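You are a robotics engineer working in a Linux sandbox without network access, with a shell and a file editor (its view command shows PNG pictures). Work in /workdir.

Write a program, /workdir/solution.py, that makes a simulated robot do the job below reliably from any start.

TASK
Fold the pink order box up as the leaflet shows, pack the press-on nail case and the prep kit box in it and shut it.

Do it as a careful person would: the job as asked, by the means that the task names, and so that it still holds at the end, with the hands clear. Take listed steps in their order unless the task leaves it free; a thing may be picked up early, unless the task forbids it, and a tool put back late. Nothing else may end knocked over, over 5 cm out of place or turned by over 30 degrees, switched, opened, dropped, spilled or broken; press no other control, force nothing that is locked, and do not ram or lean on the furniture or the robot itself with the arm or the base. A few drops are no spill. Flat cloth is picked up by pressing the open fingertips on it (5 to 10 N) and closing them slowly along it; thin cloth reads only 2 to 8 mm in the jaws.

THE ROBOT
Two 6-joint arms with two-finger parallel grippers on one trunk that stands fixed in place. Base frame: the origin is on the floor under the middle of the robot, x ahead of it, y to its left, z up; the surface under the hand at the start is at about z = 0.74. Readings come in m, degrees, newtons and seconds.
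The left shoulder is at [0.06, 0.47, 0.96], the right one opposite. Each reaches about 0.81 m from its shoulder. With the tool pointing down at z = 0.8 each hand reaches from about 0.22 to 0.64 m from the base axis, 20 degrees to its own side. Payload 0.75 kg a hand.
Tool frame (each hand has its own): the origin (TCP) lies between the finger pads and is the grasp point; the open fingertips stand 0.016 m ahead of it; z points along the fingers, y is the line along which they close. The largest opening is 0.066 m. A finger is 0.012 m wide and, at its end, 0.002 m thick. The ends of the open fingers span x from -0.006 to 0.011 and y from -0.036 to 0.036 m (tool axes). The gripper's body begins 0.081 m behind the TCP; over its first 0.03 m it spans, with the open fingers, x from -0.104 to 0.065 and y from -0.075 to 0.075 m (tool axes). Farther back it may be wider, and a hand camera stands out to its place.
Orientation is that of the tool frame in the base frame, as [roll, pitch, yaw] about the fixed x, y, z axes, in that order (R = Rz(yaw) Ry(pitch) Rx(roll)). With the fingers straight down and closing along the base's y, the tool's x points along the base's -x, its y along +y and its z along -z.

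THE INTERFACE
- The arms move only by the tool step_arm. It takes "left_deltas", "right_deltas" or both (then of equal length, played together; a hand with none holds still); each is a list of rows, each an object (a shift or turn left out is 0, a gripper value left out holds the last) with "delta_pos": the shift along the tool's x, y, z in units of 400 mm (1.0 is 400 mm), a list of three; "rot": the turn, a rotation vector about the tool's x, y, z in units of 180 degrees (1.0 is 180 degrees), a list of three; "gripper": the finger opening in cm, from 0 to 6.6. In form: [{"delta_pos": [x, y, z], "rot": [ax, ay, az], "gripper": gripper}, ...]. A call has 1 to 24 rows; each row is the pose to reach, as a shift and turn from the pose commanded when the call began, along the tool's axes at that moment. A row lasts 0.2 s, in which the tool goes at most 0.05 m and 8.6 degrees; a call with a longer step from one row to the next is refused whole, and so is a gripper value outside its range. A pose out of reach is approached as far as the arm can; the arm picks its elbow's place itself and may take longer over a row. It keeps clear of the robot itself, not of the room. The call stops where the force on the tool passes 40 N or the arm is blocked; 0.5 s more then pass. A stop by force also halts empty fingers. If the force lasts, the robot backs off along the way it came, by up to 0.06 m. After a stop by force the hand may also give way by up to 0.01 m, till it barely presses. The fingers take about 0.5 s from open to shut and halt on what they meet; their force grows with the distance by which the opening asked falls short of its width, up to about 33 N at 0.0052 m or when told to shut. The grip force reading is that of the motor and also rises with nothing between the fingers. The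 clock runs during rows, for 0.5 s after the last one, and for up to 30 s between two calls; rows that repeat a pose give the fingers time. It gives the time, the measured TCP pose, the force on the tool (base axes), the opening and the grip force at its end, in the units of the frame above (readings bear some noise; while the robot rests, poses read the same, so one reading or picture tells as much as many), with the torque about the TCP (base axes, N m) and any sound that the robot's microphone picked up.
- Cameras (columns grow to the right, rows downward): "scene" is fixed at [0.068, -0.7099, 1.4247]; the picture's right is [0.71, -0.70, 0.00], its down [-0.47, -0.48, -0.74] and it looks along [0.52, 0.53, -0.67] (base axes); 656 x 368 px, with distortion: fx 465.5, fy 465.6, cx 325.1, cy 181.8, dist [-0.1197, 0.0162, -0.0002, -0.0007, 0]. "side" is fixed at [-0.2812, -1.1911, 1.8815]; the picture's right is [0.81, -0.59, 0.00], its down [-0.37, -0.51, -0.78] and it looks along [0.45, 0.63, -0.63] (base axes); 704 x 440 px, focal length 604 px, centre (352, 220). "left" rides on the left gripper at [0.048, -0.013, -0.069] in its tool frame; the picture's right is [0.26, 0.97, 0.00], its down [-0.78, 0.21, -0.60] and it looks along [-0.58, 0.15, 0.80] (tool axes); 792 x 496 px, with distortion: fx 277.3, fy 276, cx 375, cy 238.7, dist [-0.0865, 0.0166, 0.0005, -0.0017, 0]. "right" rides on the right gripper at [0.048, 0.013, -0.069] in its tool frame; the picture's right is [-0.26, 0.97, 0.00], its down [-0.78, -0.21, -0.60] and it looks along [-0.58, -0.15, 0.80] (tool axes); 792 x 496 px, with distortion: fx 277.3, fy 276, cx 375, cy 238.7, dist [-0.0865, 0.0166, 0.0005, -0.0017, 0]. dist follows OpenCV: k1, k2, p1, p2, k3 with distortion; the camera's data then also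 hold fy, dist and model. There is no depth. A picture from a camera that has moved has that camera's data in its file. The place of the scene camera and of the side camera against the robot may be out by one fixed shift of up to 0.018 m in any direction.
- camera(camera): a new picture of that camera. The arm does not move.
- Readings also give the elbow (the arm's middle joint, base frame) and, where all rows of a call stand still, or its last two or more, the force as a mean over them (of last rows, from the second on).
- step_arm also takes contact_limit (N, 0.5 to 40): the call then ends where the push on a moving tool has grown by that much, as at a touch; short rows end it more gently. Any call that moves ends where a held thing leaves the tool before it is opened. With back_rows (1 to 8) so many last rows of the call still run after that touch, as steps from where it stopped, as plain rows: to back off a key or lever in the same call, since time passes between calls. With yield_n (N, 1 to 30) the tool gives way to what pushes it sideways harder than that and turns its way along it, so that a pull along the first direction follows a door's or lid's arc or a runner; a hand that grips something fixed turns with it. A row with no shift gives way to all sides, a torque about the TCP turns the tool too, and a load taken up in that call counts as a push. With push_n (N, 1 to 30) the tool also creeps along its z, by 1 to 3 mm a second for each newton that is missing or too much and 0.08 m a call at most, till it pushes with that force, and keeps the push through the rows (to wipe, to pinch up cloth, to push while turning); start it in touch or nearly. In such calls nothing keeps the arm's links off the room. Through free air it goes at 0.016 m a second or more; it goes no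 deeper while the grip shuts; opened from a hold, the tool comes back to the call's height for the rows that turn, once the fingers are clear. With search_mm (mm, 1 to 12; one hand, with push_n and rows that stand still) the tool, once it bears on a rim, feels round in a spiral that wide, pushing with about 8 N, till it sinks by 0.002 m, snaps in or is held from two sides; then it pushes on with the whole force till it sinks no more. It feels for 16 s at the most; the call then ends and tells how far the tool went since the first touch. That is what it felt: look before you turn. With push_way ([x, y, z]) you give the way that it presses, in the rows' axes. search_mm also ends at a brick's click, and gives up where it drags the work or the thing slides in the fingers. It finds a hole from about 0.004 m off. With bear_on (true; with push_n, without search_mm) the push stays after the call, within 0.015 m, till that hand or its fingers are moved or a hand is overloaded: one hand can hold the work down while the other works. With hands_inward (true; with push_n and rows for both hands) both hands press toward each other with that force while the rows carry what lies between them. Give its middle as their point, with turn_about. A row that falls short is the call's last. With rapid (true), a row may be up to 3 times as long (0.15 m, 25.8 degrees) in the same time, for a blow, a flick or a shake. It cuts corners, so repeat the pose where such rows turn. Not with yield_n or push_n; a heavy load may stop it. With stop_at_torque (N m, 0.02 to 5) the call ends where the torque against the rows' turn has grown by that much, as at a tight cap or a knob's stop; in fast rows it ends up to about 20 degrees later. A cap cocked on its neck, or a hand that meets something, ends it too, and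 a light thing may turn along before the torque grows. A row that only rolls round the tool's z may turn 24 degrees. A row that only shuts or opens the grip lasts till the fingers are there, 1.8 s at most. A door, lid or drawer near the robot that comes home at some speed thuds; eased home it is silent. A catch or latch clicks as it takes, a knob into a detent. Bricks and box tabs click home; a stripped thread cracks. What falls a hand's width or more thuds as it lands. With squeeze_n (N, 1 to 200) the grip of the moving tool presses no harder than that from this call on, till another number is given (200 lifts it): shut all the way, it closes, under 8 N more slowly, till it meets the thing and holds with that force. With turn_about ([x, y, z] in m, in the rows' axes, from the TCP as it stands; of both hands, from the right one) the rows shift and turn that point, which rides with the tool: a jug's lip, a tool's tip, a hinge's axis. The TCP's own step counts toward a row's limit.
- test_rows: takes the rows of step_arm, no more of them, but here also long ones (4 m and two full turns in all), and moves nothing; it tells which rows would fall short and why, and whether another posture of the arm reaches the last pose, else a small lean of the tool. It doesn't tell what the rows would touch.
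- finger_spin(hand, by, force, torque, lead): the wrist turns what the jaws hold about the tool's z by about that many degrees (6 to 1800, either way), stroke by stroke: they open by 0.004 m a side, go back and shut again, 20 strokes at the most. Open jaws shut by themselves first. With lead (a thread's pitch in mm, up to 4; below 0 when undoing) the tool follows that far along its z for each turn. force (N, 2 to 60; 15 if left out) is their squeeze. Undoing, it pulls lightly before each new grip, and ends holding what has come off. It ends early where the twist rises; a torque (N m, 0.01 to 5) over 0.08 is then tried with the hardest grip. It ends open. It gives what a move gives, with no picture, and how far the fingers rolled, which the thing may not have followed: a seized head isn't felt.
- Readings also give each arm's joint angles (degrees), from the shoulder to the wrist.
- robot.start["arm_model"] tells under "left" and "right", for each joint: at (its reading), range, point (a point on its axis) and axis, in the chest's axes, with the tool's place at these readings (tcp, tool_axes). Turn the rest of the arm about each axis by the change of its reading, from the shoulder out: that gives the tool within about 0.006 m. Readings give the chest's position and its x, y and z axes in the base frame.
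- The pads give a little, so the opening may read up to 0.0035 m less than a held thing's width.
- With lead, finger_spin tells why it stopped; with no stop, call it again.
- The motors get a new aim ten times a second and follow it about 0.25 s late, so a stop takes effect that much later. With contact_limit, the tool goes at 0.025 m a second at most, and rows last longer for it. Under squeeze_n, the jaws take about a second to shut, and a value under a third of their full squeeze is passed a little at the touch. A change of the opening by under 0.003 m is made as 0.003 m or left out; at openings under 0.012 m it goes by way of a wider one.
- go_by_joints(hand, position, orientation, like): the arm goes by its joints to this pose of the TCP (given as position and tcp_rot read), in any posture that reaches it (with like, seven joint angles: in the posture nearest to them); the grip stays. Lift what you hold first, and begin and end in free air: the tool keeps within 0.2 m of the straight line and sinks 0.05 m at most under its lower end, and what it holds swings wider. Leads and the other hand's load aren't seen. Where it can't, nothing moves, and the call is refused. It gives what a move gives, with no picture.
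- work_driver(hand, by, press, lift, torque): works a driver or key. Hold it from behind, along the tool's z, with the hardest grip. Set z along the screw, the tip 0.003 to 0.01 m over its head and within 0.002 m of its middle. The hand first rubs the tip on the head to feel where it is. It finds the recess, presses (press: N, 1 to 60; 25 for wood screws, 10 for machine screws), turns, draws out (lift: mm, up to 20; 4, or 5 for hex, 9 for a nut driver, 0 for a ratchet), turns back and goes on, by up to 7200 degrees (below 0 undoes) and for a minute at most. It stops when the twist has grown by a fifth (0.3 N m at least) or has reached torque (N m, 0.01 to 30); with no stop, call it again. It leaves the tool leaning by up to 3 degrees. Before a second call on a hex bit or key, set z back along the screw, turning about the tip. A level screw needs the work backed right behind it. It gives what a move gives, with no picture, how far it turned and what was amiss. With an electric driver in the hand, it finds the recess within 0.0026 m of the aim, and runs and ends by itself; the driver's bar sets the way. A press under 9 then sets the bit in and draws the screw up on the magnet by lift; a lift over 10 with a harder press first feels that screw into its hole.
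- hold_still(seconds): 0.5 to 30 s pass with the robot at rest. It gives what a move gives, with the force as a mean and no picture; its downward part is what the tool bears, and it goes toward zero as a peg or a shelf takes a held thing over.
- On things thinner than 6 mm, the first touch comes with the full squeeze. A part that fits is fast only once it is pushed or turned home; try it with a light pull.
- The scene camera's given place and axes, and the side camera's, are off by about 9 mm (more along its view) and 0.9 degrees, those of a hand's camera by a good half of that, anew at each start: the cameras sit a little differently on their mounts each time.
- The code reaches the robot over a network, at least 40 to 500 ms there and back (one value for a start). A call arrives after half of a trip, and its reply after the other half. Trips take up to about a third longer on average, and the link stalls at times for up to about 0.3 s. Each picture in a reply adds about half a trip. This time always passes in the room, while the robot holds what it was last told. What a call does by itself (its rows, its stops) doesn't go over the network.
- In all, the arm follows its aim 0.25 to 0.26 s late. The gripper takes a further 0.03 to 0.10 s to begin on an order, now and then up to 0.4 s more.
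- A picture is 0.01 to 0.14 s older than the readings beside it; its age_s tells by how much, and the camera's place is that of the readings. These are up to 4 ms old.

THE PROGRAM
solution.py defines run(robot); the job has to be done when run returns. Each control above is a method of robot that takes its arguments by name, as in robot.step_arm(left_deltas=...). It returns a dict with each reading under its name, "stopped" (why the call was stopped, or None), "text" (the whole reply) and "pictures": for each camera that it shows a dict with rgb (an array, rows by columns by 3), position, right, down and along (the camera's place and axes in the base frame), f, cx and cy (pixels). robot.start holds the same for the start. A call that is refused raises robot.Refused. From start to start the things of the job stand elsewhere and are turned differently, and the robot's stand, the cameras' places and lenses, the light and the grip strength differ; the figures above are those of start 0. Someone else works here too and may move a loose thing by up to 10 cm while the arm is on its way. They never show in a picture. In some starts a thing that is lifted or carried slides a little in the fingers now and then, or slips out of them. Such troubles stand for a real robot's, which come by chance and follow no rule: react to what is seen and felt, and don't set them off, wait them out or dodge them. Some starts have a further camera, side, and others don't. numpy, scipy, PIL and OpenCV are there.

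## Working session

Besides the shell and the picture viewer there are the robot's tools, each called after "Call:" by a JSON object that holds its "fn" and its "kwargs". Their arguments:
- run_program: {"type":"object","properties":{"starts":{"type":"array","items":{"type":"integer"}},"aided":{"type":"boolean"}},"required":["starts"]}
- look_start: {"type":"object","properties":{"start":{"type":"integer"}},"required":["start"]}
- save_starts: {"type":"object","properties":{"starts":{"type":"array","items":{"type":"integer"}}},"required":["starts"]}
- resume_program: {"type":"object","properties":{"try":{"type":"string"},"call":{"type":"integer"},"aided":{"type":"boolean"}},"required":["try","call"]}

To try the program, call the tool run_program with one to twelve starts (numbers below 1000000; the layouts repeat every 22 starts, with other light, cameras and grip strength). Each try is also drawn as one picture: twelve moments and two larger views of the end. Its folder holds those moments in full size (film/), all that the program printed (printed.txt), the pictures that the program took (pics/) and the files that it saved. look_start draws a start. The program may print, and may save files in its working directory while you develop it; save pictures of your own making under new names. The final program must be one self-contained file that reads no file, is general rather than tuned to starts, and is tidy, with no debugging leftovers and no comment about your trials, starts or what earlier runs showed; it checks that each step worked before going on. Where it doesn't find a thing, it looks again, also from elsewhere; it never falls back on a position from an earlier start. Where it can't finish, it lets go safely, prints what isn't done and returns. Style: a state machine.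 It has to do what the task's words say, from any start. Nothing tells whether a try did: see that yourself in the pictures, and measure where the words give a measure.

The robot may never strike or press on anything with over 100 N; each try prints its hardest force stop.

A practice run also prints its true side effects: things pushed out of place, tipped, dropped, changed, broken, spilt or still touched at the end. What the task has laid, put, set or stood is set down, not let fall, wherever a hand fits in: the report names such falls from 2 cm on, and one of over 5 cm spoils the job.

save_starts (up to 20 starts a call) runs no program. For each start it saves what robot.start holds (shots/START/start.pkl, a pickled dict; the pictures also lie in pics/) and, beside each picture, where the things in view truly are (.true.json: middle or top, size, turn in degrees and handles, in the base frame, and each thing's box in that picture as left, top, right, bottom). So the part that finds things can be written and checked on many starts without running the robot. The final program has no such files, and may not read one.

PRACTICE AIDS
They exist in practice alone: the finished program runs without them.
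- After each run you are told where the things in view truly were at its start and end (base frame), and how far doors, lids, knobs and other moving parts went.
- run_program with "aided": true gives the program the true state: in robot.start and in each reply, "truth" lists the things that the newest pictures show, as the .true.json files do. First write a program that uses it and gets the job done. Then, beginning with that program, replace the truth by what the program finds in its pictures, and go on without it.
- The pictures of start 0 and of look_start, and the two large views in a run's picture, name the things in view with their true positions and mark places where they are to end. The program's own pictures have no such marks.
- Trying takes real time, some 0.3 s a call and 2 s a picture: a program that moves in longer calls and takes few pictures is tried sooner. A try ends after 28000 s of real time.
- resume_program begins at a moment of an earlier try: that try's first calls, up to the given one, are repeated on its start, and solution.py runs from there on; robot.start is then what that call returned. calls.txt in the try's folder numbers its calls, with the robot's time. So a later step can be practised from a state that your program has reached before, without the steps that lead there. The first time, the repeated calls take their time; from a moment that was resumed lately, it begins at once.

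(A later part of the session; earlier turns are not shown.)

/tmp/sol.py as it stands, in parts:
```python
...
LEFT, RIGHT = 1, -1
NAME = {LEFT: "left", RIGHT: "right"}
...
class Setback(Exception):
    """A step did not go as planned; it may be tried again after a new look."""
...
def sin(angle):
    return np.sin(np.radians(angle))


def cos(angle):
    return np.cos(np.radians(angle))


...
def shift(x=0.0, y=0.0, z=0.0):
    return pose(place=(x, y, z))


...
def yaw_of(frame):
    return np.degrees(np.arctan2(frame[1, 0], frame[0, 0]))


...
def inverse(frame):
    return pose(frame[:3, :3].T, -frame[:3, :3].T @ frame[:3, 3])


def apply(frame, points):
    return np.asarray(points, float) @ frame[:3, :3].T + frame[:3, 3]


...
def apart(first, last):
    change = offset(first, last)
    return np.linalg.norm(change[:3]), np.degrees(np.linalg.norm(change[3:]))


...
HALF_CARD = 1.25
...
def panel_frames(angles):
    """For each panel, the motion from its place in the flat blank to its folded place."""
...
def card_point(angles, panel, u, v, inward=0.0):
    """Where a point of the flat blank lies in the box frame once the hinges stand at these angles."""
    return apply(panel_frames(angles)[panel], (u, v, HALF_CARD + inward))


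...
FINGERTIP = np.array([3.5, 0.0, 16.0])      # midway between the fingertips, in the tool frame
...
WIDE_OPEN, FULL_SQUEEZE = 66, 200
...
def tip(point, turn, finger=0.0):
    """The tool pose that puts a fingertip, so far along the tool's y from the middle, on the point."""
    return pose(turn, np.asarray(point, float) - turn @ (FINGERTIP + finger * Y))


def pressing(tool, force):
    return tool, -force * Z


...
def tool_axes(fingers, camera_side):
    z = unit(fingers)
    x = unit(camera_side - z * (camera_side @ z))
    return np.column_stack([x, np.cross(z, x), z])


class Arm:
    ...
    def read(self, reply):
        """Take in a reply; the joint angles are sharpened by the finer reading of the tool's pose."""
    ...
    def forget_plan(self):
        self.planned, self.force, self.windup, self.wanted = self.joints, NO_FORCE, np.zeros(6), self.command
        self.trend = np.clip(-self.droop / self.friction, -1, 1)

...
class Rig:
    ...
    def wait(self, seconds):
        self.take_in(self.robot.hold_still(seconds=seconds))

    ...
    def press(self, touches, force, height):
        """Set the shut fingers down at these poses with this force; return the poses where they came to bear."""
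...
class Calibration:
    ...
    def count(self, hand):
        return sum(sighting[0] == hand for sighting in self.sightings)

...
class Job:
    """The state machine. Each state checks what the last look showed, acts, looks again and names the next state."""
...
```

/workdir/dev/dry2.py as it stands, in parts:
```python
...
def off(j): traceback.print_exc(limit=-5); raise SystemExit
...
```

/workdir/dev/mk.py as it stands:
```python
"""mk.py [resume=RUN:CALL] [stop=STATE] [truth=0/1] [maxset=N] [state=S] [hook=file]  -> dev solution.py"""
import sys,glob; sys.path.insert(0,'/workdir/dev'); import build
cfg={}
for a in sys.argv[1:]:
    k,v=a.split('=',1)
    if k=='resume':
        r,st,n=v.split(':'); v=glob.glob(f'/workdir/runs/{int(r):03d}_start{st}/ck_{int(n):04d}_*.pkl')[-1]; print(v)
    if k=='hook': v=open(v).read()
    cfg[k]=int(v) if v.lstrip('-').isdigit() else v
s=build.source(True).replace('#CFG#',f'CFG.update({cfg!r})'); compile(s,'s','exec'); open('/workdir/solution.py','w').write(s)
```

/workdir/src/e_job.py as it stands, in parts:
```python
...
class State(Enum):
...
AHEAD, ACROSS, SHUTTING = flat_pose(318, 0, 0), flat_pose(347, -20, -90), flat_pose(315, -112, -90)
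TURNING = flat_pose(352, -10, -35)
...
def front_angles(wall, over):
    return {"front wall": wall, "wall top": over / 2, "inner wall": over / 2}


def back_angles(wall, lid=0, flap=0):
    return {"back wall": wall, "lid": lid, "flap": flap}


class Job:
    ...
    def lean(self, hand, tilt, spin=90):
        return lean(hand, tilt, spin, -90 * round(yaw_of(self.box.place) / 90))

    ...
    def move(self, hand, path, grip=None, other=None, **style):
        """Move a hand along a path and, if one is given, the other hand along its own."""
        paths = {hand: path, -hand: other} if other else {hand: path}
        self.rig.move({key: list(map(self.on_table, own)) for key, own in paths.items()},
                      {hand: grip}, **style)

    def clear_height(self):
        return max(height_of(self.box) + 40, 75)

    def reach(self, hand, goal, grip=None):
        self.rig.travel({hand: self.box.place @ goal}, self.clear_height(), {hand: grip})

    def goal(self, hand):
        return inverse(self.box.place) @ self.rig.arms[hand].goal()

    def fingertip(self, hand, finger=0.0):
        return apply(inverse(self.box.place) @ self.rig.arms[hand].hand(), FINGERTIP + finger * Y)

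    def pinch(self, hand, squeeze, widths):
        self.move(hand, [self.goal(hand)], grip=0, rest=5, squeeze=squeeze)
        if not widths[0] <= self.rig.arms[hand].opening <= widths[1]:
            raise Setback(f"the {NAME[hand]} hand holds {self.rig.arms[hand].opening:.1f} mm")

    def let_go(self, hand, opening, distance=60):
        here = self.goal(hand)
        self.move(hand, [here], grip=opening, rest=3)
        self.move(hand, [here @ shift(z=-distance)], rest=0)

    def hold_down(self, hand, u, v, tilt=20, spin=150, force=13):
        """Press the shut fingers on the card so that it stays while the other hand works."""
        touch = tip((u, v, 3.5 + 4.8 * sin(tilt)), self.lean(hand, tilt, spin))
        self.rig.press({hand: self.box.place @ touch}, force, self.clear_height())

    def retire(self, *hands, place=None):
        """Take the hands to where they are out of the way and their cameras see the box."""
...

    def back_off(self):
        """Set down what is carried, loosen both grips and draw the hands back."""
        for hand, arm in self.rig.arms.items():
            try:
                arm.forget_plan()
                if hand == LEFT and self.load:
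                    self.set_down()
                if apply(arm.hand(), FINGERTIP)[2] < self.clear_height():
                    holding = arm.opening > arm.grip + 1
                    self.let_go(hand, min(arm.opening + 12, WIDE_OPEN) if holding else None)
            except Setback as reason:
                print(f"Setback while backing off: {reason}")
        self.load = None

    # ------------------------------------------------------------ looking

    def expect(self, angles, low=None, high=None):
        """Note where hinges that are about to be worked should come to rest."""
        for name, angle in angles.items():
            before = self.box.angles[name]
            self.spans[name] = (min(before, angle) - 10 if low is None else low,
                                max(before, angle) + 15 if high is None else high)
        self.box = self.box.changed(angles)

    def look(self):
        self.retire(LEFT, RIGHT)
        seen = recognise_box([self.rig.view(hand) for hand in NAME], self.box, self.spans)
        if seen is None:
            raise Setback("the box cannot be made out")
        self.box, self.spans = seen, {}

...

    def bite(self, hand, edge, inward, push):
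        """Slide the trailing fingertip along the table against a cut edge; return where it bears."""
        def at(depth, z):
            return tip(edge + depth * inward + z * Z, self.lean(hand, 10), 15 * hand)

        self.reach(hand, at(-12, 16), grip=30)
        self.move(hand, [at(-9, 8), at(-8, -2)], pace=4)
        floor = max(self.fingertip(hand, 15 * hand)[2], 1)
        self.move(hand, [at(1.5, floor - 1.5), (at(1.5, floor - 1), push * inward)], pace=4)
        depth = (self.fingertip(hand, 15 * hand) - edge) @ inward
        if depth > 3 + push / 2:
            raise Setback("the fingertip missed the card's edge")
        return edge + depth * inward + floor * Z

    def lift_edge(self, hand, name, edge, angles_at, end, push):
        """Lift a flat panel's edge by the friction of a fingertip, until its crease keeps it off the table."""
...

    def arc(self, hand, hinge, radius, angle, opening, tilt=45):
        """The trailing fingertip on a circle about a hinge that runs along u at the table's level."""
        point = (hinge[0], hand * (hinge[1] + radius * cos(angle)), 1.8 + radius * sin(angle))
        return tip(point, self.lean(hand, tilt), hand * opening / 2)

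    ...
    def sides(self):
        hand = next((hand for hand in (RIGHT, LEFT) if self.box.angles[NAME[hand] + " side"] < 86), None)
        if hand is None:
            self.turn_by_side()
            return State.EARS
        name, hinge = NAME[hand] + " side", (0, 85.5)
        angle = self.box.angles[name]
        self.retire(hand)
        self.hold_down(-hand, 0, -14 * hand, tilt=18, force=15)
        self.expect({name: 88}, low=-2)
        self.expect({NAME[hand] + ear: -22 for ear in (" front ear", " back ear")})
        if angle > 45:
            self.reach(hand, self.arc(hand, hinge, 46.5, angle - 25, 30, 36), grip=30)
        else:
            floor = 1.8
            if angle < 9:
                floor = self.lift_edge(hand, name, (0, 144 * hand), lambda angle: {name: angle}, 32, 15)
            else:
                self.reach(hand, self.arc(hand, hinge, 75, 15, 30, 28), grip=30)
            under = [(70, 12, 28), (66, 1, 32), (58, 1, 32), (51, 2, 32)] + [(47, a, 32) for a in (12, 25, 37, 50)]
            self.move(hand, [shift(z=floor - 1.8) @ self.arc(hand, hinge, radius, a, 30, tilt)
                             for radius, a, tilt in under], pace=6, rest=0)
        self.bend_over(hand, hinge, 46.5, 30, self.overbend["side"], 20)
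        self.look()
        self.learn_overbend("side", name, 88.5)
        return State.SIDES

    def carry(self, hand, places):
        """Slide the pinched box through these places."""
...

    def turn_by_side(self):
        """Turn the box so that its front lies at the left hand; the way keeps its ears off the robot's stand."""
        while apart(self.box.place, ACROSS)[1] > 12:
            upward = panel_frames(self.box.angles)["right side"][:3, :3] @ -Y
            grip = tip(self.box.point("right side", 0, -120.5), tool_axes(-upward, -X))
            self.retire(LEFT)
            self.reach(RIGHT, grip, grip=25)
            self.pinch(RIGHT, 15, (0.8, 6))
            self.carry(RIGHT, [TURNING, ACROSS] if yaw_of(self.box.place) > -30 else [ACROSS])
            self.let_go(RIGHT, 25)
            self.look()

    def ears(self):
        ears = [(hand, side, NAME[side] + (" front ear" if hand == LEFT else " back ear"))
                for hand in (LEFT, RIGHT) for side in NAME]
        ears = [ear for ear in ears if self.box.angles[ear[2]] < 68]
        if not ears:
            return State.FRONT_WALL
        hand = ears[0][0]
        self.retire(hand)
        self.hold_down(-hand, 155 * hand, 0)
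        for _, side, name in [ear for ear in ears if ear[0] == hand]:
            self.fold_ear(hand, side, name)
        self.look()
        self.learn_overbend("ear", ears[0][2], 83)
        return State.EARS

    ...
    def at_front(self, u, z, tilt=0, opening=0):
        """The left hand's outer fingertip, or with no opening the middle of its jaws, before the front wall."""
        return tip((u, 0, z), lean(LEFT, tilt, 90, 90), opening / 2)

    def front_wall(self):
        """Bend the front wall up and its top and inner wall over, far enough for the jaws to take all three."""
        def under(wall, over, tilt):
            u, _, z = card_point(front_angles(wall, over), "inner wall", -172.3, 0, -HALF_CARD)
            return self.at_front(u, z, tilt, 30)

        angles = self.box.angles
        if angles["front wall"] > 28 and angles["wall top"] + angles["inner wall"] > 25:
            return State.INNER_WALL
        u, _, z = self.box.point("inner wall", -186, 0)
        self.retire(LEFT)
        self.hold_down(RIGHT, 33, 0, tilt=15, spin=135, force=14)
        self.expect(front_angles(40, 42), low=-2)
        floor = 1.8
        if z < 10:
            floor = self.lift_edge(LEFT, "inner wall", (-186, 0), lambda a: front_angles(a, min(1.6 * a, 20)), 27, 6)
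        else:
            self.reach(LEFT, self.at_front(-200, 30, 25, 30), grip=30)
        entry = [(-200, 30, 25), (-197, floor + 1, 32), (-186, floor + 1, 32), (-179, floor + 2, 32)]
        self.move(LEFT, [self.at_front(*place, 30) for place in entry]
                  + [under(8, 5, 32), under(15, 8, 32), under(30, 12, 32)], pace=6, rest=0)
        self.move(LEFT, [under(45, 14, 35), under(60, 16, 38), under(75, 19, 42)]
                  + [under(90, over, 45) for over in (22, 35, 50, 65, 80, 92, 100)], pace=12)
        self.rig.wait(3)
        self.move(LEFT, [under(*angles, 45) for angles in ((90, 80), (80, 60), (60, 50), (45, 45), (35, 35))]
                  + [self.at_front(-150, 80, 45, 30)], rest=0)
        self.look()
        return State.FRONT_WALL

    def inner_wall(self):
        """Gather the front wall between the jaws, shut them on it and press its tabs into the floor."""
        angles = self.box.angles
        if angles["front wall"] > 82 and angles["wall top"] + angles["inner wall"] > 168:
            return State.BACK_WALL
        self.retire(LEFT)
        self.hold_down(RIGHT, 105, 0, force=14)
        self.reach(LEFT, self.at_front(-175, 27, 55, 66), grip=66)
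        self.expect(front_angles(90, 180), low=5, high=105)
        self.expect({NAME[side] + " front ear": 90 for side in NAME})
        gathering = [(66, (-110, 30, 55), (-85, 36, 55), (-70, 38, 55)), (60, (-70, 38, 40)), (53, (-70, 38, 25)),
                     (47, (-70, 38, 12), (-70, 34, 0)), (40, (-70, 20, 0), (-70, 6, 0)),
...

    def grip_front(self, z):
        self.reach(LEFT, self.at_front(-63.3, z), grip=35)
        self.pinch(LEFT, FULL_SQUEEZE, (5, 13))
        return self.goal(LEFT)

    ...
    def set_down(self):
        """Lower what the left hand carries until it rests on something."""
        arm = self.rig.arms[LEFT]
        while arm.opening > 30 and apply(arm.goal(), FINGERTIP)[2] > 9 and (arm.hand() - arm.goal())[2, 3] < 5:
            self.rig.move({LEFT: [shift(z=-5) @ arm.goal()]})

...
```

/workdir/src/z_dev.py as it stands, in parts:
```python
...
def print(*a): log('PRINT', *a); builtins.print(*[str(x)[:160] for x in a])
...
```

```bash
cd /workdir; python3 - <<'E'
p='src/e_job.py'; s=open(p).read()
def rep(a,b):
    global s
    assert s.count(a)==1,(s.count(a),a); s=s.replace(a,b)
def section(start,end,new):
    global s
    i=s.index(start); j=s.index(end,i); s=s[:i]+new+s[j:]
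section('    def pinch(self','    def let_go','''    def pinch(self, hand, squeeze, widths):
        arm = self.rig.arms[hand]
        self.move(hand, [self.goal(hand)], grip=0, rest=6, squeeze=squeeze)
        if arm.opening > widths[1]:     # the jaws may be late
            self.rig.wait(2)
        if not widths[0] <= arm.opening <= widths[1]:
            raise Setback(f"the {arm.name} hand holds {arm.opening:.1f} mm")

''')
section('    def back_off(self','    # ------------------------------------------------------------ looking','''    def back_off(self):
        """Set down what is carried, loosen both grips and only then draw the hands back."""
        low = {hand: arm for hand, arm in self.rig.arms.items()
               if self.load or apply(arm.hand(), FINGERTIP)[2] < self.clear_height()}
        for arm in self.rig.arms.values():
            arm.forget_plan()
        try:
            if self.load:
                self.set_down()
            if low:
                grips = {hand: min(arm.opening + 14, WIDE_OPEN) for hand, arm in low.items() if arm.opening > arm.grip + 1}
                self.rig.move({hand: [arm.goal()] for hand, arm in low.items()}, grips, rest=4)
            for hand, arm in low.items():
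                self.rig.move({hand: [shift(z=4) @ arm.goal(), shift(z=4) @ arm.goal() @ shift(z=-60)]}, rest=0)
        except Setback as reason:
            print(f"Setback while backing off: {reason}")
        self.load = None

''')
section('    def bite(self','    def arc(self','''    def lift_side(self, hand, push):
        """Push a fingertip against a flat side's cut edge and lift it by friction, till the crease keeps it up."""
        def at(point):
            return tip(point, self.lean(hand, 10), 15 * hand)

        def lifted(angle, push):
            point = bearing + card_point({name: angle}, name, 0, 144 * hand) - card_point({}, name, 0, 144 * hand)
            return at(point), push * (inward * cos(angle) - Z * sin(angle))

        name, edge, inward = NAME[hand] + " side", 144 * hand * Y, -hand * Y
        self.reach(hand, at(edge - 12 * inward + 16 * Z), grip=30)
        self.move(hand, [at(edge - 9 * inward + 8 * Z), at(edge - 8 * inward - 2 * Z)], pace=4)
        floor = max(self.fingertip(hand, 15 * hand)[2], 1)
        touch = at(edge + 1.5 * inward + (floor - 1.5) * Z)
        self.move(hand, [touch, (touch, push * inward)], pace=4)
        depth = (self.fingertip(hand, 15 * hand) - edge) @ inward
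        if depth > 3 + push / 2:
            raise Setback("the fingertip missed the card's edge")
        bearing = edge + depth * inward + floor * Z
        self.move(hand, [lifted(angle, push) for angle in np.linspace(0, 32, 9)], pace=3)
        self.move(hand, [lifted(32, 0), shift(*-18 * inward) @ lifted(32, 0)[0]], pace=6, rest=0)
        return floor

''')
rep('''        self.retire(hand)
        self.hold_down(-hand, 0, -14 * hand, tilt=18, force=15)
''','''        push = 15 + min(self.visits[self.state] // 2, 3)
        self.retire(hand)
        self.hold_down(-hand, 0, -14 * hand, tilt=18, force=push + 2)
''')
rep('floor = self.lift_edge(hand, name, (0, 144 * hand), lambda angle: {name: angle}, 32, 15)','floor = self.lift_side(hand, push)')
section('    def turn_by_side(self','    def ears(self','''    def grip_side(self):
        upward = panel_frames(self.box.angles)["right side"][:3, :3] @ -Y
        self.retire(LEFT)
        self.reach(RIGHT, tip(self.box.point("right side", 0, -120.5), tool_axes(-upward, -X)), grip=25)
        self.pinch(RIGHT, 15, (0.8, 6))
        return self.goal(RIGHT)

    def turn_by_side(self):
        """Turn the box so that its front lies at the left hand; the way keeps its ears off the robot's stand."""
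        if apart(self.box.place, ACROSS)[0] > 45 or apart(self.box.place, ACROSS)[1] > 12:
            self.grip_side()
            self.carry(RIGHT, [TURNING, ACROSS] if yaw_of(self.box.place) > -30 else [ACROSS])
            self.let_go(RIGHT, 25)
            self.look()
            return True
        return False

''')
rep('''            self.turn_by_side()
            return State.EARS
''','''            return State.EARS
''')
rep('''        if not ears:
            return State.FRONT_WALL
''','''        if not ears:
            return State.FRONT_WALL
        if self.turn_by_side():
            return State.EARS
''')
section('    def front_wall(self','    def grip_front(self','''    def front_wall(self):
        """Bend the front wall up and its top and inner wall over, far enough for the jaws to take all three."""
        def under(wall, over):
            u, _, z = card_point(front_angles(wall, over), "inner wall", -172.3, 0, -HALF_CARD)
            return self.at_front(u, z, 45, 30)

        wall = self.box.angles["front wall"]
        if wall > 28 and front_bend(self.box) > 25:
            return State.INNER_WALL
        if self.turn_by_side():
            return State.FRONT_WALL
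        u, _, z = self.box.point("inner wall", -186, 0)
        entry = self.at_front(u + 14, max(z - 20, 4.5), 48, 64)
        self.retire(LEFT)
        self.expect(front_angles(42, 45), low=-2)
        grip = self.grip_side() if z < 22 else None     # with the box lifted, a finger fits under the front
        if grip is not None:
            self.move(RIGHT, [shift(z=26) @ grip], carrying=True)
        self.reach(LEFT, shift(-45, 0, 5) @ entry, grip=64)
        self.move(LEFT, [shift(-25) @ entry, entry], pace=10)
        if grip is not None:
            self.move(RIGHT, [grip], pace=12)
            self.let_go(RIGHT, 25)
        self.hold_down(RIGHT, 33, 0, tilt=15, spin=135, force=14)
        rising = [under(angle, 6 + angle / 6) for angle in np.linspace(max(wall, 18), 90, 6)]
        self.move(LEFT, rising[:1], grip=30, rest=0)
        self.move(LEFT, rising + [under(90, over) for over in (35, 50, 65, 80, 92, 100)], pace=12)
        self.rig.wait(3)
        self.move(LEFT, [under(*angles) for angles in ((90, 80), (80, 60), (60, 50), (45, 45), (35, 35))]
                  + [self.at_front(-150, 80, 45, 30)], rest=0)
        self.look()
        return State.FRONT_WALL

    def gather_front(self):
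        """Take the front wall between the jaws and draw the inner wall down against it."""
        self.retire(LEFT)
        self.hold_down(RIGHT, 105, 0, force=14)
        self.reach(LEFT, self.at_front(-175, 27, 55, 66), grip=66)
        self.expect(front_angles(90, 180), low=5, high=105)
        self.expect({NAME[side] + " front ear": 90 for side in NAME})
        gathering = [(66, (-110, 30, 55), (-85, 36, 55), (-70, 38, 55)), (60, (-70, 38, 40)), (53, (-70, 38, 25)),
                     (47, (-70, 38, 12), (-70, 34, 0)), (40, (-70, 25, 0)), (33, (-70, 20, 0)),
                     (26, (-69.5, 17, 0)), (20, (-69, 15, 0)), (9, (-68, 15, 0))]
        for opening, *places in gathering:
            self.move(LEFT, [self.at_front(*place, opening) for place in places],
                      grip=opening * (opening > 12), pace=8, rest=2, squeeze=FULL_SQUEEZE)
        self.rig.wait(2)

    def inner_wall(self):
        """Slide a light pinch down the double wall till its tabs click into the floor, and press it home."""
        folded = self.box.angles["front wall"] > 82 and front_bend(self.box) > 168
        if folded and "click" in self.rig.heard:
            return State.BACK_WALL
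        if folded:
            self.reach(LEFT, self.at_front(-63.3, 17), grip=30)
        else:
            self.gather_front()
        self.pinch(LEFT, 5, (5, 13))
        self.move(LEFT, [pressing(self.at_front(-63.3, z), 6) for z in (14, 8)], pace=2, rest=3)
        self.move(LEFT, [pressing(self.goal(LEFT), 3)], grip=30, rest=4)
        if "click" in self.rig.heard:
            top = self.rig.press({LEFT: self.box.place @ tip((-62.5, 0, 60), self.lean(LEFT, 0, 0))}, 8, 85)[LEFT]
            self.rig.move({LEFT: [pressing(top, 23)]}, rest=5)
        self.look()
        return State.INNER_WALL

''')
rep('''def back_angles(''','''def front_bend(box):
    return box.angles["wall top"] + box.angles["inner wall"]


def back_angles(''')
open(p,'w').write(s)
E
cat dev/dry2.py | head -60
```

```text
"""dry run: perfect tracking, clearances. usage: dry2.py start [state ...]"""
from vis import *
import sol,geo,traceback,builtins
S=int(sys.argv[1]); st=pickle.load(open(f'/workdir/shots/{S}/start.pkl','rb'))
T={t['name']:t for c in st['pictures'] for t in json.load(open(f'/workdir/shots/{S}/pics/000_{c}.true.json'))['things']}
tb=true_box(T.values()); c0=np.array(T['press-on nail case']['centre'])*1000
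TP={CASE:flat_pose(*c0[:2],3),KIT:flat_pose(c0[0]+74,c0[1],-5),BOARD:flat_pose(c0[0]+38,c0[1],0)}
GN={'front wall':'front','wall top':'top','inner wall':'inner','back wall':'back','lid':'lid','flap':'flap'}
for s in('left','right'):
    for k,n in(('side','side'),('front ear','fear'),('back ear','bear'),('wing','wing')): GN[f'{s} {k}']=n+s[0].upper()
import os; ONLY=os.environ.get('ONLY','').split()
class R: start=st
job=Job(R); worst={}; clock=Counter(); last={'box':tb}; snaps=[]
M_=lambda M:pose(M[:3,:3],M[:3,3]/1000)
aim0=Arm.aim; buf=[]
def aim(a,g,f): r=aim0(a,g,f); buf.append((a.name,a.planned.copy())); return r
Arm.aim=aim
def send(rig,rows,grips,options,carrying):
    fs=[f for f in traceback.extract_stack() if f.filename=='/tmp/sol.py' and f.name not in('run','step','move')]; tag=job.state.name+':'+'/'.join(f.name+str(f.lineno) for f in fs[:3])
    clock[job.state.name]+=0.2*len(rows)+0.9*((len(rows)+23)//24); A={a.name:a for a in rig.arms.values()}
    for h,w in grips.items():
        if w is not None: rig.arms[h].opening=w
    free=any(f.name=='travel' for f in fs); box=job.box if (not job.spans or fs[0].name=='look' or any(f.name=='look' for f in fs)) else last['box']
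    ang={GN[k]:v for k,v in box.angles.items()}; n=len(rows[0]); hs=None
    for i,(nm,q) in enumerate(buf):
        A[nm].joints=q
        if (i%(2*n)==n-1 or i==len(buf)-1) and (not ONLY or job.state.name in ONLY):
            hs={k:(M_(inverse(job.box.place)@a.hand()),round(a.opening/4)*4/1000) for k,a in A.items()}; B=M_(job.box.place); B[2,3]+=.74
            for k,v in geo.clear(ang,hs,B,lim=0.006,skip=() if free else tuple(GN.values())).items():
                if k[0][1]=='f' and k[1] in('table','base'): continue
                d=worst.setdefault(tag,{}); d[k]=min(d.get(k,99),v)
    snaps.append((tag,ang,hs)); buf.clear()
    for h,c in rows[-1].items(): rig.arms[h].command=c
Rig.send=send; Rig.wait=lambda r,s:clock.update({job.state.name:s}); Rig.view=lambda r,h,slack=0:clock.update({job.state.name:0.6})
sol.locate_box=lambda *a:tb
def rec(v,b,s): last['box']=b; return b
sol.recognise_box=rec
def find(v,k,near,reach): return job.places[k] if job.places.get(k) is not None else TP[k]
sol.find_thing=find
def sight(c,h,b): c.sightings.append((h,)); last['box']=b; return b
Calibration.sight=sight
Job.pinch=lambda j,h,s,w:setattr(j.rig.arms[h],'opening',np.mean(w))
Job.bite0=Job.bite
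def bite(j,h,e,n,p):
    try: j.bite0(h,e,n,p)
    except Setback as x:
        if 'missed' not in str(x): raise
    return e+2*Z
Job.bite=bite
def off(j): traceback.print_exc(limit=-5); raise SystemExit
Job.back_off=off
try: job.run()
finally:
    for t,d in worst.items(): print(t,' '.join(f'{a}:{b}={v:.0f}' for (a,b),v in sorted(d.items(),key=lambda k:k[1])[:5]))
    print({k:round(v) for k,v in clock.items()},round(sum(clock.values())))
    if len(sys.argv)>2: geo.show([geo.draw(a,h) for t,a,h in snaps if any(t.endswith(x) for x in sys.argv[2:])][:4])
```

```bash
cd /workdir/dev; python3 - <<'E'
s=open('dry2.py').read()
i=s.index('Job.bite0'); j=s.index('def off(j)')
s=s[:i]+'''Job.fingertip=lambda j,h,f=0:np.array([0,144.*h,2])
_w=Job.gather_front
def gf(j): _w(j); j.rig.heard+='click'
Job.gather_front=gf
'''+s[j:]
open('dry2.py','w').write(s)
E
ONLY="FRONT_WALL INNER_WALL" timeout 550 python3 dry2.py 10
```

```text
The box is folded, packed and shut.
FRONT_WALL:front_wall1366/reach1036/travel867 rf+:sideR=2 rf-:sideR=2
FRONT_WALL:front_wall1371/hold_down1060/press873 lf+:inner=1
INNER_WALL:inner_wall1404/gather_front1385/reach1036 rf-:back=1 rf+:back=1
INNER_WALL:inner_wall1409/press873/travel857 lf+:front=-1 lrail:inner=-1 rf-:back=1 rf+:back=1
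INNER_WALL:inner_wall1409/press873/travel867 rf-:back=1 rf+:back=1
INNER_WALL:inner_wall1411/look1101/retire1070 lf+:top=1 lf-:top=1 rf-:back=1 rf+:back=1 lf+:front=2
{'SURVEY': 14, 'CLEAR_TABLE': 25, 'FETCH_BLANK': 51, 'SIDES': 140, 'EARS': 178, 'FRONT_WALL': 51, 'INNER_WALL': 68, 'BACK_WALL': 58, 'WINGS': 124, 'PACK': 51, 'SHUT': 107, 'TIDY': 42} 908
```

```bash
cd /workdir; python3 - <<'E'
p='src/e_job.py'; s=open(p).read()
a='''        self.move(LEFT, [pressing(self.goal(LEFT), 3)], grip=30, rest=4)
'''
assert a in s
s=s.replace(a,a+'''        self.move(LEFT, [self.at_front(-63.3, 10), self.at_front(-63.3, 80)], rest=0, squeeze=FULL_SQUEEZE)
''')
open(p,'w').write(s)
E
python3 dev/mk.py resume=56:10:167 stop=BACK_WALL maxset=1
```

```text
/workdir/runs/056_start10/ck_0167_EARS.pkl
```

Call:
{"fn": "resume_program", "kwargs": {"try": "056_start10", "call": 167, "aided": true}}

```text
start 10: the program ran to its end; ended at 732 s after 71 calls; force stops 0; side effects: order board was pushed out of place; picture: runs/061_start10/film.png
truly, at the start (base frame, m): pink order box middle [0.344, -0.152, 0.741], turned -89.0 degrees; press-on nail case middle [0.287, 0.14, 0.754], turned -87.0 degrees; pink order box inside top [0.346, -0.152, 0.743], turned -89.0 degrees; prep kit box middle [0.361, 0.14, 0.754], turned -95.0 degrees; pink order box right side middle [0.346, -0.267, 0.741], turned to -0.0 degrees (shut 90.0, open 0.0); pink order box back wall middle [0.439, -0.151, 0.741], turned to -0.0 degrees (shut 90.0, open 0.0); pink order box right back ear middle [0.438, -0.266, 0.741], turned to 0.0 degrees (shut 90.0, open 0.0); pink order box front wall middle [0.249, -0.154, 0.741], turned to -0.0 degrees (shut 90.0, open 0.0); pink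 order box right front ear middle [0.253, -0.269, 0.741], turned to -0.0 degrees (shut 90.0, open 0.0); pink order box wall top middle [0.217, -0.154, 0.741], turned to -0.0 degrees (shut 90.0, open 0.0); pink order box left side middle [0.342, -0.037, 0.741], turned to -0.0 degrees (shut 90.0, open 0.0); pink order box lid middle [0.529, -0.149, 0.741], turned to -0.0 degrees (shut 90.0, open 0.0); pink order box left back ear middle [0.435, -0.036, 0.741], turned to 0.0 degrees (shut 90.0, open 0.0); order board middle [0.325, 0.14, 0.743], turned -90.0 degrees; pink order box right lid wing middle [0.534, -0.252, 0.741], turned to 0.0 degrees (shut 90.0, open 0.0); pink order box inner wall middle [0.185, -0.155, 0.741], turned to -0.0 degrees (shut 90.0, open 0.0)
truly, at the end (base frame, m): pink order box middle [0.37, -0.018, 0.742], turned 173.0 degrees; press-on nail case middle [0.291, 0.28, 0.754], turned -85.0 degrees; pink order box inside top [0.37, -0.02, 0.743], turned 173.0 degrees; prep kit box middle [0.364, 0.283, 0.754], turned -94.0 degrees; pink order box wall top middle [0.378, 0.045, 0.799], turned to 90.2 degrees (shut 90.0, open 0.0); pink order box front wall middle [0.379, 0.048, 0.77], turned to 89.5 degrees (shut 90.0, open 0.0); pink order box inner wall middle [0.378, 0.041, 0.77], turned to 89.1 degrees (shut 90.0, open 0.0); pink order box right front ear middle [0.321, 0.052, 0.77], turned to 89.6 degrees (shut 90.0, open 0.0); pink order box lid middle [0.348, -0.202, 0.742], turned to 0.0 degrees (shut 90.0, open 0.0); pink order box left back ear middle [0.419, -0.09, 0.77], turned to 85.0 degrees (shut 90.0, open 0.0); pink order box back wall middle [0.359, -0.113, 0.742], turned to -0.0 degrees (shut 90.0, open 0.0); pink order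 box right back ear middle [0.305, -0.077, 0.77], turned to 83.8 degrees (shut 90.0, open 0.0); pink order box left front ear middle [0.435, 0.038, 0.77], turned to 89.6 degrees (shut 90.0, open 0.0); pink order box left lid wing middle [0.45, -0.218, 0.742], turned to 0.1 degrees (shut 90.0, open 0.0); pink order box lid flap middle [0.337, -0.287, 0.742], turned to 0.0 degrees (shut 90.0, open 0.0); pink order box right lid wing middle [0.245, -0.192, 0.742], turned to 0.1 degrees (shut 90.0, open 0.0)
truly, parts that move: pink order box right side turns from 90 (shut) to 0 (open) degrees: -0 at the start, -0 to 149.6 on the way, 89.4 at the end; pink order box back wall turns from 90 (shut) to 0 (open) degrees: -0 at the start, -0.9 to 2.8 on the way, -0 at the end; pink order box right back ear turns from 90 (shut) to 0 (open) degrees: 0 at the start, -39.7 to 144.5 on the way, 83.8 at the end; pink order box front wall turns from 90 (shut) to 0 (open) degrees: -0 at the start, -1.3 to 90.4 on the way, 89.5 at the end; pink order box right front ear turns from 90 (shut) to 0 (open) degrees: -0 at the start, -39.7 to 146.5 on the way, 89.6 at the end; pink order box wall top turns from 90 (shut) to 0 (open) degrees: -0 at the start, -0.2 to 98.3 on the way, 90.2 at the end; pink order box left side turns from 90 (shut) to 0 (open) degrees: -0 at the start, -0 to 150.2 on the way, 89.6 at the end; pink order box lid turns from 90 (shut) to 0 (open) degrees: -0 at the start, -0.1 to 0.9 on the way, 0 at the end
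Setback while trying to fold the inner wall down and lock it: the left hand holds 20.0 mm
```

```bash
cd /workdir; cat runs/061_start10/log.txt | cut -c1-220; cd dev; python3 cl.py 61 10 167 260 | grep -v "retire" | sed 's/  */ /g' | cut -c1-150
```

```text
[167 552] STEP EARS 4 real 0
[167 552] STEP FRONT_WALL 1 real 0
[187 606] LOOK true (372.7 -9.5 -96.2) fw=39 wt=38 ls=89 rs=89 lfe=85 rfe=86 lbe=85 rbe=84 | err (0.7 0.3 -0.2) fw-16 wt-25 iw+13 f+3 sup 439 1.0s 
[187 606] STEP FRONT_WALL 2 real 134
[187 606] STEP INNER_WALL 1 real 134
[203 648] PRINT Setback while trying to fold the inner wall down and lock it: the left hand holds 20.0 mm
[203 648] SETBACK at  true (370.0 -18.0 -97.0) fw=89 wt=87 iw=77 ls=90 rs=90 lfe=90 rfe=90 lbe=85 rbe=84
[206 653] STEP INNER_WALL 2 real 238
[210 660] LOOK true (372.7 -9.5 -96.2) fw=52 wt=56 iw=44 ls=90 rs=90 lfe=87 rfe=87 lbe=85 rbe=84 | err (0.5 -0.1 -0.2) wt-47 iw+45 f+3 lfe+6 rfe+5 sup 440 1.7s 
[226 701] ODD inner_wall1406 {'heard': 'click, click'}
[238 731] LOOK true (372.7 -10.5 -96.2) fw=90 wt=90 iw=89 ls=90 rs=89 lfe=90 rfe=90 lbe=85 rbe=84 | err (0.8 0.3 -0.4) wt+7 f+3 lfe-13 rfe-12 sup 470 1.9s 
[238 731] STEP INNER_WALL 3 real 376
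[238 731] STEP BACK_WALL 1 real 376
[238 731] STOP
[238 731] END (370.0 -18.0 -97.0) fw=90 wt=90 iw=89 ls=90 rs=89 lfe=90 rfe=90 lbe=85 rbe=84 real 376
168 rip_side1295/reach1036 B369,-15,-96 L(-151,-19,170.2) e(-1,-0,0) w66 R(-2,-85,36.6) e(-1,1,2) w25 ls=90 rs=90 lfe=84 rfe=85 lbe=85 rbe=84
169 rip_side1296/pinch1046 B370,-15,-96 R(-2,-87,35.8) e(-1,1,1) w2 
170 B368,-19,-96 R(-2,-86,52.1) e(3,-0,-9) w2 rs=86
171 reach1036 B368,-19,-96 L(-198,1,108.3) e(2,-1,75) w66 
172 reach1036 B368,-19,-96 L(-197,6,35.3) e(3,4,2) w66 
173 B368,-21,-97 L(-157,-1,29.8) e(0,1,2) w66 R(-2,-87,52.2) e(4,-1,-9) w2 
174 B370,-16,-97 L(-151,-2,29.9) e(1,0,2) w66 R(-1,-87,35.7) e(-0,1,1) w2 fw=5 wt=2 rs=90
175 let_go1054 B370,-17,-97 L(-151,-3,29.9) e(2,-0,2) w66 
176 let_go1055 B370,-17,-97 R(0,-88,87.1) e(2,-0,-8) w25 
177 hold_down1060/press873 B370,-17,-97 R(29,-0,24.4) e(-1,1,-0) w0 
178 hold_down1060/press874 B370,-17,-97 R(31,-1,4.5) e(1,1,-0) w0 
179 B370,-17,-97 L(-156,-5,45.5) e(1,-3,-4) w46 fw=12 wt=6 iw=5
180 B370,-17,-97 L(-11,0,72.0) e(1,2,5) w29 fw=90 wt=80 iw=13 ls=89 lfe=90 rfe=90
181 wait760 B370,-17,-97 wt=82 iw=11
182 B370,-17,-97 L(-140,-4,89.3) e(1,-2,-1) w30 fw=39 wt=38 iw=-0 lfe=85 rfe=86
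188 ront1384/hold_down1060 B370,-17,-97 R(106,1,26.2) e(1,1,1) w0 
189 ront1384/hold_down1060 B370,-17,-97 R(108,-0,4.7) e(2,-0,-0) w0 
190 er_front1385/reach1036 B370,-17,-97 L(-155,-1,115.2) e(0,-2,61) w66 
191 er_front1385/reach1036 B370,-17,-97 L(-155,0,55.5) e(0,-0,2) w66 
192 gather_front1392 B370,-17,-97 L(-50,1,66.8) e(0,1,2) w66 fw=87 wt=53 iw=2 bw=3 lfe=89 rfe=89
193 gather_front1392 B370,-17,-97 L(-47,1,55.3) e(-1,1,-2) w60 fw=90 wt=68 iw=5 bw=-0
194 gather_front1392 B370,-17,-97 L(-45,2,52.6) e(0,2,4) w53 wt=79 iw=8
195 gather_front1392 B370,-17,-97 L(-45,3,40.0) e(1,3,6) w47 wt=98 iw=20
196 gather_front1392 B370,-17,-97 L(-47,4,31.3) e(2,4,7) w40 iw=34
197 gather_front1392 B370,-18,-97 L(-53,3,23.0) e(1,3,3) w34 iw=50
198 gather_front1392 B370,-18,-97 L(-56,3,21.5) e(1,3,5) w24 iw=60
199 gather_front1392 B370,-18,-97 L(-57,3,21.6) e(2,3,7) w22 iw=64
200 gather_front1392 B370,-18,-97 L(-58,3,21.7) e(6,3,7) w20 wt=90 iw=74
201 ther_front1394/wait760 B370,-18,-97 wt=88 iw=76
202 pinch1046 B370,-18,-97 
203 pinch1048/wait760 B370,-18,-97 
204 B371,-17,-97 L(-57,2,21.8) e(1,-0,0) w34 R(107,-1,4.6) e(-0,-0,0) w0 iw=68
205 B370,-17,-97 L(-59,0,80.7) e(-1,-3,-5) w34 fw=52 wt=57 iw=44 lfe=87 rfe=87
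206 B370,-17,-97 L(-59,0,81.8) e(-0,-2,-4) w34 R(129,-2,62.1) e(1,-2,-3) w0 
211 ront1384/hold_down1060 B370,-17,-97 R(104,0,23.2) e(-1,1,-2) w6 
212 ront1384/hold_down1060 B370,-17,-97 R(105,-1,4.7) e(-0,-0,0) w0 
213 er_front1385/reach1036 B370,-17,-97 L(-155,0,89.6) e(1,0,36) w66 
214 er_front1385/reach1036 B370,-17,-97 L(-155,1,54.6) e(1,1,1) w66 
215 gather_front1392 B370,-17,-97 L(-53,2,65.2) e(-3,2,1) w66 fw=84 lfe=89 rfe=89
216 gather_front1392 B370,-17,-97 L(-50,0,52.4) e(-4,0,-5) w60 fw=80
217 gather_front1392 B370,-17,-97 L(-47,0,48.8) e(-2,0,-0) w53 wt=62 iw=46
218 gather_front1392 B370,-17,-97 L(-47,1,36.4) e(-1,1,3) w47 fw=85 wt=75 iw=54 bw=-0
219 gather_front1392 B370,-17,-97 L(-49,1,26.7) e(0,1,2) w41 fw=87 wt=82 iw=59
220 gather_front1392 B370,-17,-97 L(-52,2,22.7) e(1,2,3) w32 wt=87 iw=63
221 gather_front1392 B370,-18,-97 L(-56,2,19.8) e(1,2,3) w26 wt=91 iw=68
222 gather_front1392 B370,-18,-97 L(-58,2,19.6) e(2,2,5) w21 wt=88 iw=76
223 gather_front1392 B370,-18,-97 L(-61,2,19.8) e(3,2,5) w13 wt=72 iw=102
224 ther_front1394/wait760 B370,-18,-97 L(-63,2,19.7) e(1,2,5) w8 iw=109
225 pinch1046 B370,-18,-97 wt=73 iw=107
226 B370,-18,-97 L(-63,2,11.6) e(1,2,4) w9 wt=81 iw=100
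227 B370,-18,-97 L(-62,2,12.4) e(2,2,5) w30 
228 B370,-18,-97 L(-66,-2,73.5) e(-2,-2,-6) w30 
229 press873 B370,-18,-97 L(-64,-1,83.6) e(-1,-1,4) w0 
230 press873 B370,-18,-97 L(-63,-0,78.8) e(-0,-0,-1) w0 
231 press874 B370,-18,-97 L(-62,-0,62.1) e(1,-0,2) w0 wt=85 iw=95
232 B370,-18,-97 L(-63,0,61.1) e(0,0,1) w0 wt=90 iw=89
```

```bash
cd /workdir; python3 - <<'E'
p='src/e_job.py'; s=open(p).read()
def rep(a,b):
    global s
    assert s.count(a)==1,(s.count(a),a); s=s.replace(a,b)
rep('''(40, (-70, 25, 0)), (33, (-70, 20, 0)),
                     (26, (-69.5, 17, 0)), (20, (-69, 15, 0)), (9, (-68, 15, 0))]''','''(40, (-70, 24, 0)), (35, (-70, 6, 0)),
                     (27, (-69.5, 6, 0)), (20, (-69, 7, 0)), (9, (-68, 7, 0))]''')
rep('''        self.rig.wait(2)

    def inner_wall''','''        self.rig.wait(3)
        here = inverse(self.box.place) @ self.rig.arms[LEFT].hand()
        self.move(LEFT, [pressing(here, 2)], grip=19, rest=5)
        self.move(LEFT, [shift(z=14) @ here], pace=5)

    def inner_wall''')
rep('''            self.reach(LEFT, self.at_front(-63.3, 17), grip=30)
''','''            self.reach(LEFT, self.at_front(-63.3, 19), grip=30)
''')
rep('''        self.pinch(LEFT, 5, (5, 13))
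        self.move(LEFT, [pressing(self.at_front(-63.3, z), 6) for z in (14, 8)], pace=2, rest=3)
''','''        for squeeze in (FULL_SQUEEZE, 5):
            self.pinch(LEFT, squeeze, (5, 13))
        self.move(LEFT, [pressing(shift(z=-depth) @ self.goal(LEFT), 7) for depth in (1, 10)], pace=2, rest=3)
''')
open(p,'w').write(s)
E
ls runs/061_start10 | grep ck_; tail -3 runs/061_start10/calls.txt; python3 dev/mk.py resume=56:10:225 stop=BACK_WALL maxset=1
```

```text
ck_0167_EARS.pkl
ck_0167_FRONT_WALL.pkl
ck_0187_FRONT_WALL.pkl
ck_0187_INNER_WALL.pkl
ck_0206_INNER_WALL.pkl
ck_0238_BACK_WALL.pkl
ck_0238_INNER_WALL.pkl
236 731.0 s step_arm
237 731.2 s camera
238 731.5 s camera
/workdir/runs/056_start10/ck_0225_INNER_WALL.pkl
```

Call:
{"fn": "resume_program", "kwargs": {"try": "056_start10", "call": 225, "aided": true}}

```text
start 10: the program ran to its end; ended at 814 s after 43 calls; force stops 0; side effects: order board was pushed out of place; picture: runs/062_start10/film.png
truly, at the start (base frame, m): pink order box middle [0.344, -0.152, 0.741], turned -89.0 degrees; press-on nail case middle [0.287, 0.14, 0.754], turned -87.0 degrees; pink order box inside top [0.346, -0.152, 0.743], turned -89.0 degrees; prep kit box middle [0.361, 0.14, 0.754], turned -95.0 degrees; pink order box right side middle [0.346, -0.267, 0.741], turned to -0.0 degrees (shut 90.0, open 0.0); pink order box back wall middle [0.439, -0.151, 0.741], turned to -0.0 degrees (shut 90.0, open 0.0); pink order box right back ear middle [0.438, -0.266, 0.741], turned to 0.0 degrees (shut 90.0, open 0.0); pink order box front wall middle [0.249, -0.154, 0.741], turned to -0.0 degrees (shut 90.0, open 0.0); pink order box right front ear middle [0.253, -0.269, 0.741], turned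 to -0.0 degrees (shut 90.0, open 0.0); pink order box wall top middle [0.217, -0.154, 0.741], turned to -0.0 degrees (shut 90.0, open 0.0); pink order box left side middle [0.342, -0.037, 0.741], turned to -0.0 degrees (shut 90.0, open 0.0); pink order box lid middle [0.529, -0.149, 0.741], turned to -0.0 degrees (shut 90.0, open 0.0); pink order box left back ear middle [0.435, -0.036, 0.741], turned to 0.0 degrees (shut 90.0, open 0.0); order board middle [0.325, 0.14, 0.743], turned -90.0 degrees; pink order box right lid wing middle [0.534, -0.252, 0.741], turned to 0.0 degrees (shut 90.0, open 0.0); pink order box inner wall middle [0.185, -0.155, 0.741], turned to -0.0 degrees (shut 90.0, open 0.0)
truly, at the end (base frame, m): pink order box middle [0.366, -0.015, 0.742], turned 175.0 degrees; press-on nail case middle [0.291, 0.28, 0.754], turned -85.0 degrees; pink order box inside top [0.365, -0.017, 0.743], turned 175.0 degrees; prep kit box middle [0.365, 0.283, 0.754], turned -93.0 degrees; pink order box wall top middle [0.371, 0.048, 0.799], turned to 90.4 degrees (shut 90.0, open 0.0); pink order box front wall middle [0.372, 0.051, 0.77], turned to 89.5 degrees (shut 90.0, open 0.0); pink order box inner wall middle [0.371, 0.044, 0.77], turned to 88.8 degrees (shut 90.0, open 0.0); pink order box right front ear middle [0.314, 0.053, 0.77], turned to 89.6 degrees (shut 90.0, open 0.0); pink order box lid middle [0.349, -0.2, 0.742], turned to 0.0 degrees (shut 90.0, open 0.0); pink order box left back ear middle [0.417, -0.086, 0.77], turned to 84.7 degrees (shut 90.0, open 0.0); pink order box right back ear middle [0.302, -0.076, 0.77], turned to 84.0 degrees (shut 90.0, open 0.0); pink order box left front ear middle [0.428, 0.043, 0.77], turned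 to 89.6 degrees (shut 90.0, open 0.0); pink order box back wall middle [0.357, -0.11, 0.742], turned to -0.0 degrees (shut 90.0, open 0.0); pink order box left lid wing middle [0.451, -0.212, 0.742], turned to 0.1 degrees (shut 90.0, open 0.0); pink order box lid flap middle [0.341, -0.285, 0.742], turned to 0.0 degrees (shut 90.0, open 0.0); pink order box right lid wing middle [0.246, -0.193, 0.742], turned to 0.1 degrees (shut 90.0, open 0.0)
truly, parts that move: pink order box right side turns from 90 (shut) to 0 (open) degrees: -0 at the start, -0 to 90.3 on the way, 89.5 at the end; pink order box back wall turns from 90 (shut) to 0 (open) degrees: -0 at the start, -0.8 to 6 on the way, -0 at the end; pink order box right back ear turns from 90 (shut) to 0 (open) degrees: 0 at the start, 0 to 84.2 on the way, 84 at the end; pink order box front wall turns from 90 (shut) to 0 (open) degrees: -0 at the start, -0 to 90.4 on the way, 89.5 at the end; pink order box right front ear turns from 90 (shut) to 0 (open) degrees: -0 at the start, -0 to 90 on the way, 89.6 at the end; pink order box wall top turns from 90 (shut) to 0 (open) degrees: -0 at the start, -0.5 to 97.7 on the way, 90.4 at the end; pink order box left side turns from 90 (shut) to 0 (open) degrees: -0 at the start, -0 to 90.5 on the way, 89.6 at the end; pink order box lid turns from 90 (shut) to 0 (open) degrees: -0 at the start, -0 to 0.5 on the way, 0 at the end
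```

```bash
cd /workdir; cat runs/062_start10/log.txt | cut -c1-220; cd dev; python3 cl.py 62 10 230 290 | grep -v "retire" | sed 's/  */ /g' | cut -c1-150
```

```text
[225 711] STEP INNER_WALL 2 real 0
[251 767] LOOK true (368.7 -8.6 -94.2) fw=90 wt=70 iw=109 ls=90 rs=90 lfe=90 rfe=90 lbe=85 rbe=84 | err (0.6 0.1 -0.6) wt+28 iw-19 f+3 lfe-13 rfe-12 sup 483 1.7s 
[251 767] STEP INNER_WALL 3 real 111
[256 784] ODD inner_wall1410 {'heard': 'click, click'}
[268 813] LOOK true (368.7 -7.6 -94.2) fw=90 wt=90 iw=89 ls=90 rs=90 lfe=90 rfe=90 lbe=85 rbe=84 | err (0.7 -0.5 -0.5) wt-23 iw+18 f+3 sup 464 0.5s 
[268 813] STEP INNER_WALL 4 real 179
[268 813] STEP BACK_WALL 1 real 179
[268 813] STOP
[268 813] END (366.0 -15.0 -95.0) fw=90 wt=90 iw=89 ls=90 rs=90 lfe=90 rfe=90 lbe=85 rbe=84 real 179
230 gather_front1392 B366,-15,-95 L(-52,1,64.2) e(-1,1,-0) w66 R(105,-2,4.8) e(0,-1,0) w0 fw=81 wt=53 iw=64 bw=3 ls=90 rs=90 lfe=89 rfe=89 lbe=85 rbe=
231 gather_front1392 B366,-15,-95 L(-50,1,52.4) e(-3,1,-4) w60 fw=79 bw=2
232 gather_front1392 B366,-15,-95 L(-48,1,49.2) e(-2,1,0) w54 fw=76 bw=4
233 gather_front1392 B366,-15,-95 L(-48,1,34.9) e(-2,1,1) w46 fw=85 wt=59 iw=74 bw=0
234 gather_front1392 B366,-15,-95 L(-51,1,26.4) e(-1,2,3) w41 fw=86 wt=65 iw=78
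235 gather_front1392 B366,-15,-95 L(-53,-0,6.8) e(-1,0,1) w35 wt=69 iw=86
236 gather_front1392 B366,-15,-95 L(-55,-0,4.4) e(1,-0,-1) w25 iw=93
237 gather_front1392 B366,-16,-95 L(-60,1,4.5) e(0,1,-2) w20 wt=74 iw=97
238 gather_front1392 B366,-16,-95 L(-63,1,4.5) e(1,1,-2) w8 wt=70 iw=110
239 ther_front1394/wait760 B366,-16,-95 
240 gather_front1396 B366,-16,-95 L(-63,0,4.7) e(1,-1,0) w19 iw=103
241 gather_front1397 B366,-16,-95 L(-62,-1,13.6) e(1,-2,-5) w20 bw=4
242 pinch1046 B366,-16,-95 L(-63,-1,14.0) e(1,-2,-5) w8 iw=110
243 pinch1046 B366,-16,-95 
244 B366,-16,-95 L(-64,-2,4.4) e(-0,-2,-4) w9 wt=72 iw=108 bw=-0
245 B366,-16,-95 L(-64,0,6.4) e(-1,-1,-2) w30 wt=70
246 B366,-16,-95 L(-66,-1,73.7) e(-1,-1,-6) w30 
252 reach1036 B366,-16,-95 L(-65,-2,103.2) e(-2,-3,85) w30 
253 reach1036 B366,-16,-95 L(-63,2,19.4) e(-0,1,1) w30 
254 pinch1046 B366,-16,-95 L(-63,2,18.6) e(-1,1,0) w8 
255 pinch1046 B366,-16,-95 
256 B366,-15,-95 L(-63,1,10.1) e(-1,0,2) w9 wt=80 iw=100
257 B366,-15,-95 L(-61,1,8.0) e(1,0,-1) w30 
258 B366,-15,-95 L(-63,-0,73.4) e(-1,-1,-6) w30 
259 press873 B366,-15,-95 L(-61,0,82.3) e(0,-1,3) w0 
260 press873 B366,-15,-95 L(-61,0,77.4) e(-1,-1,-2) w0 
261 press874 B366,-15,-95 L(-59,1,62.0) e(2,0,2) w0 wt=83 iw=96
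262 B366,-15,-95 L(-61,1,61.3) e(0,-0,2) w0 wt=90 iw=89
```

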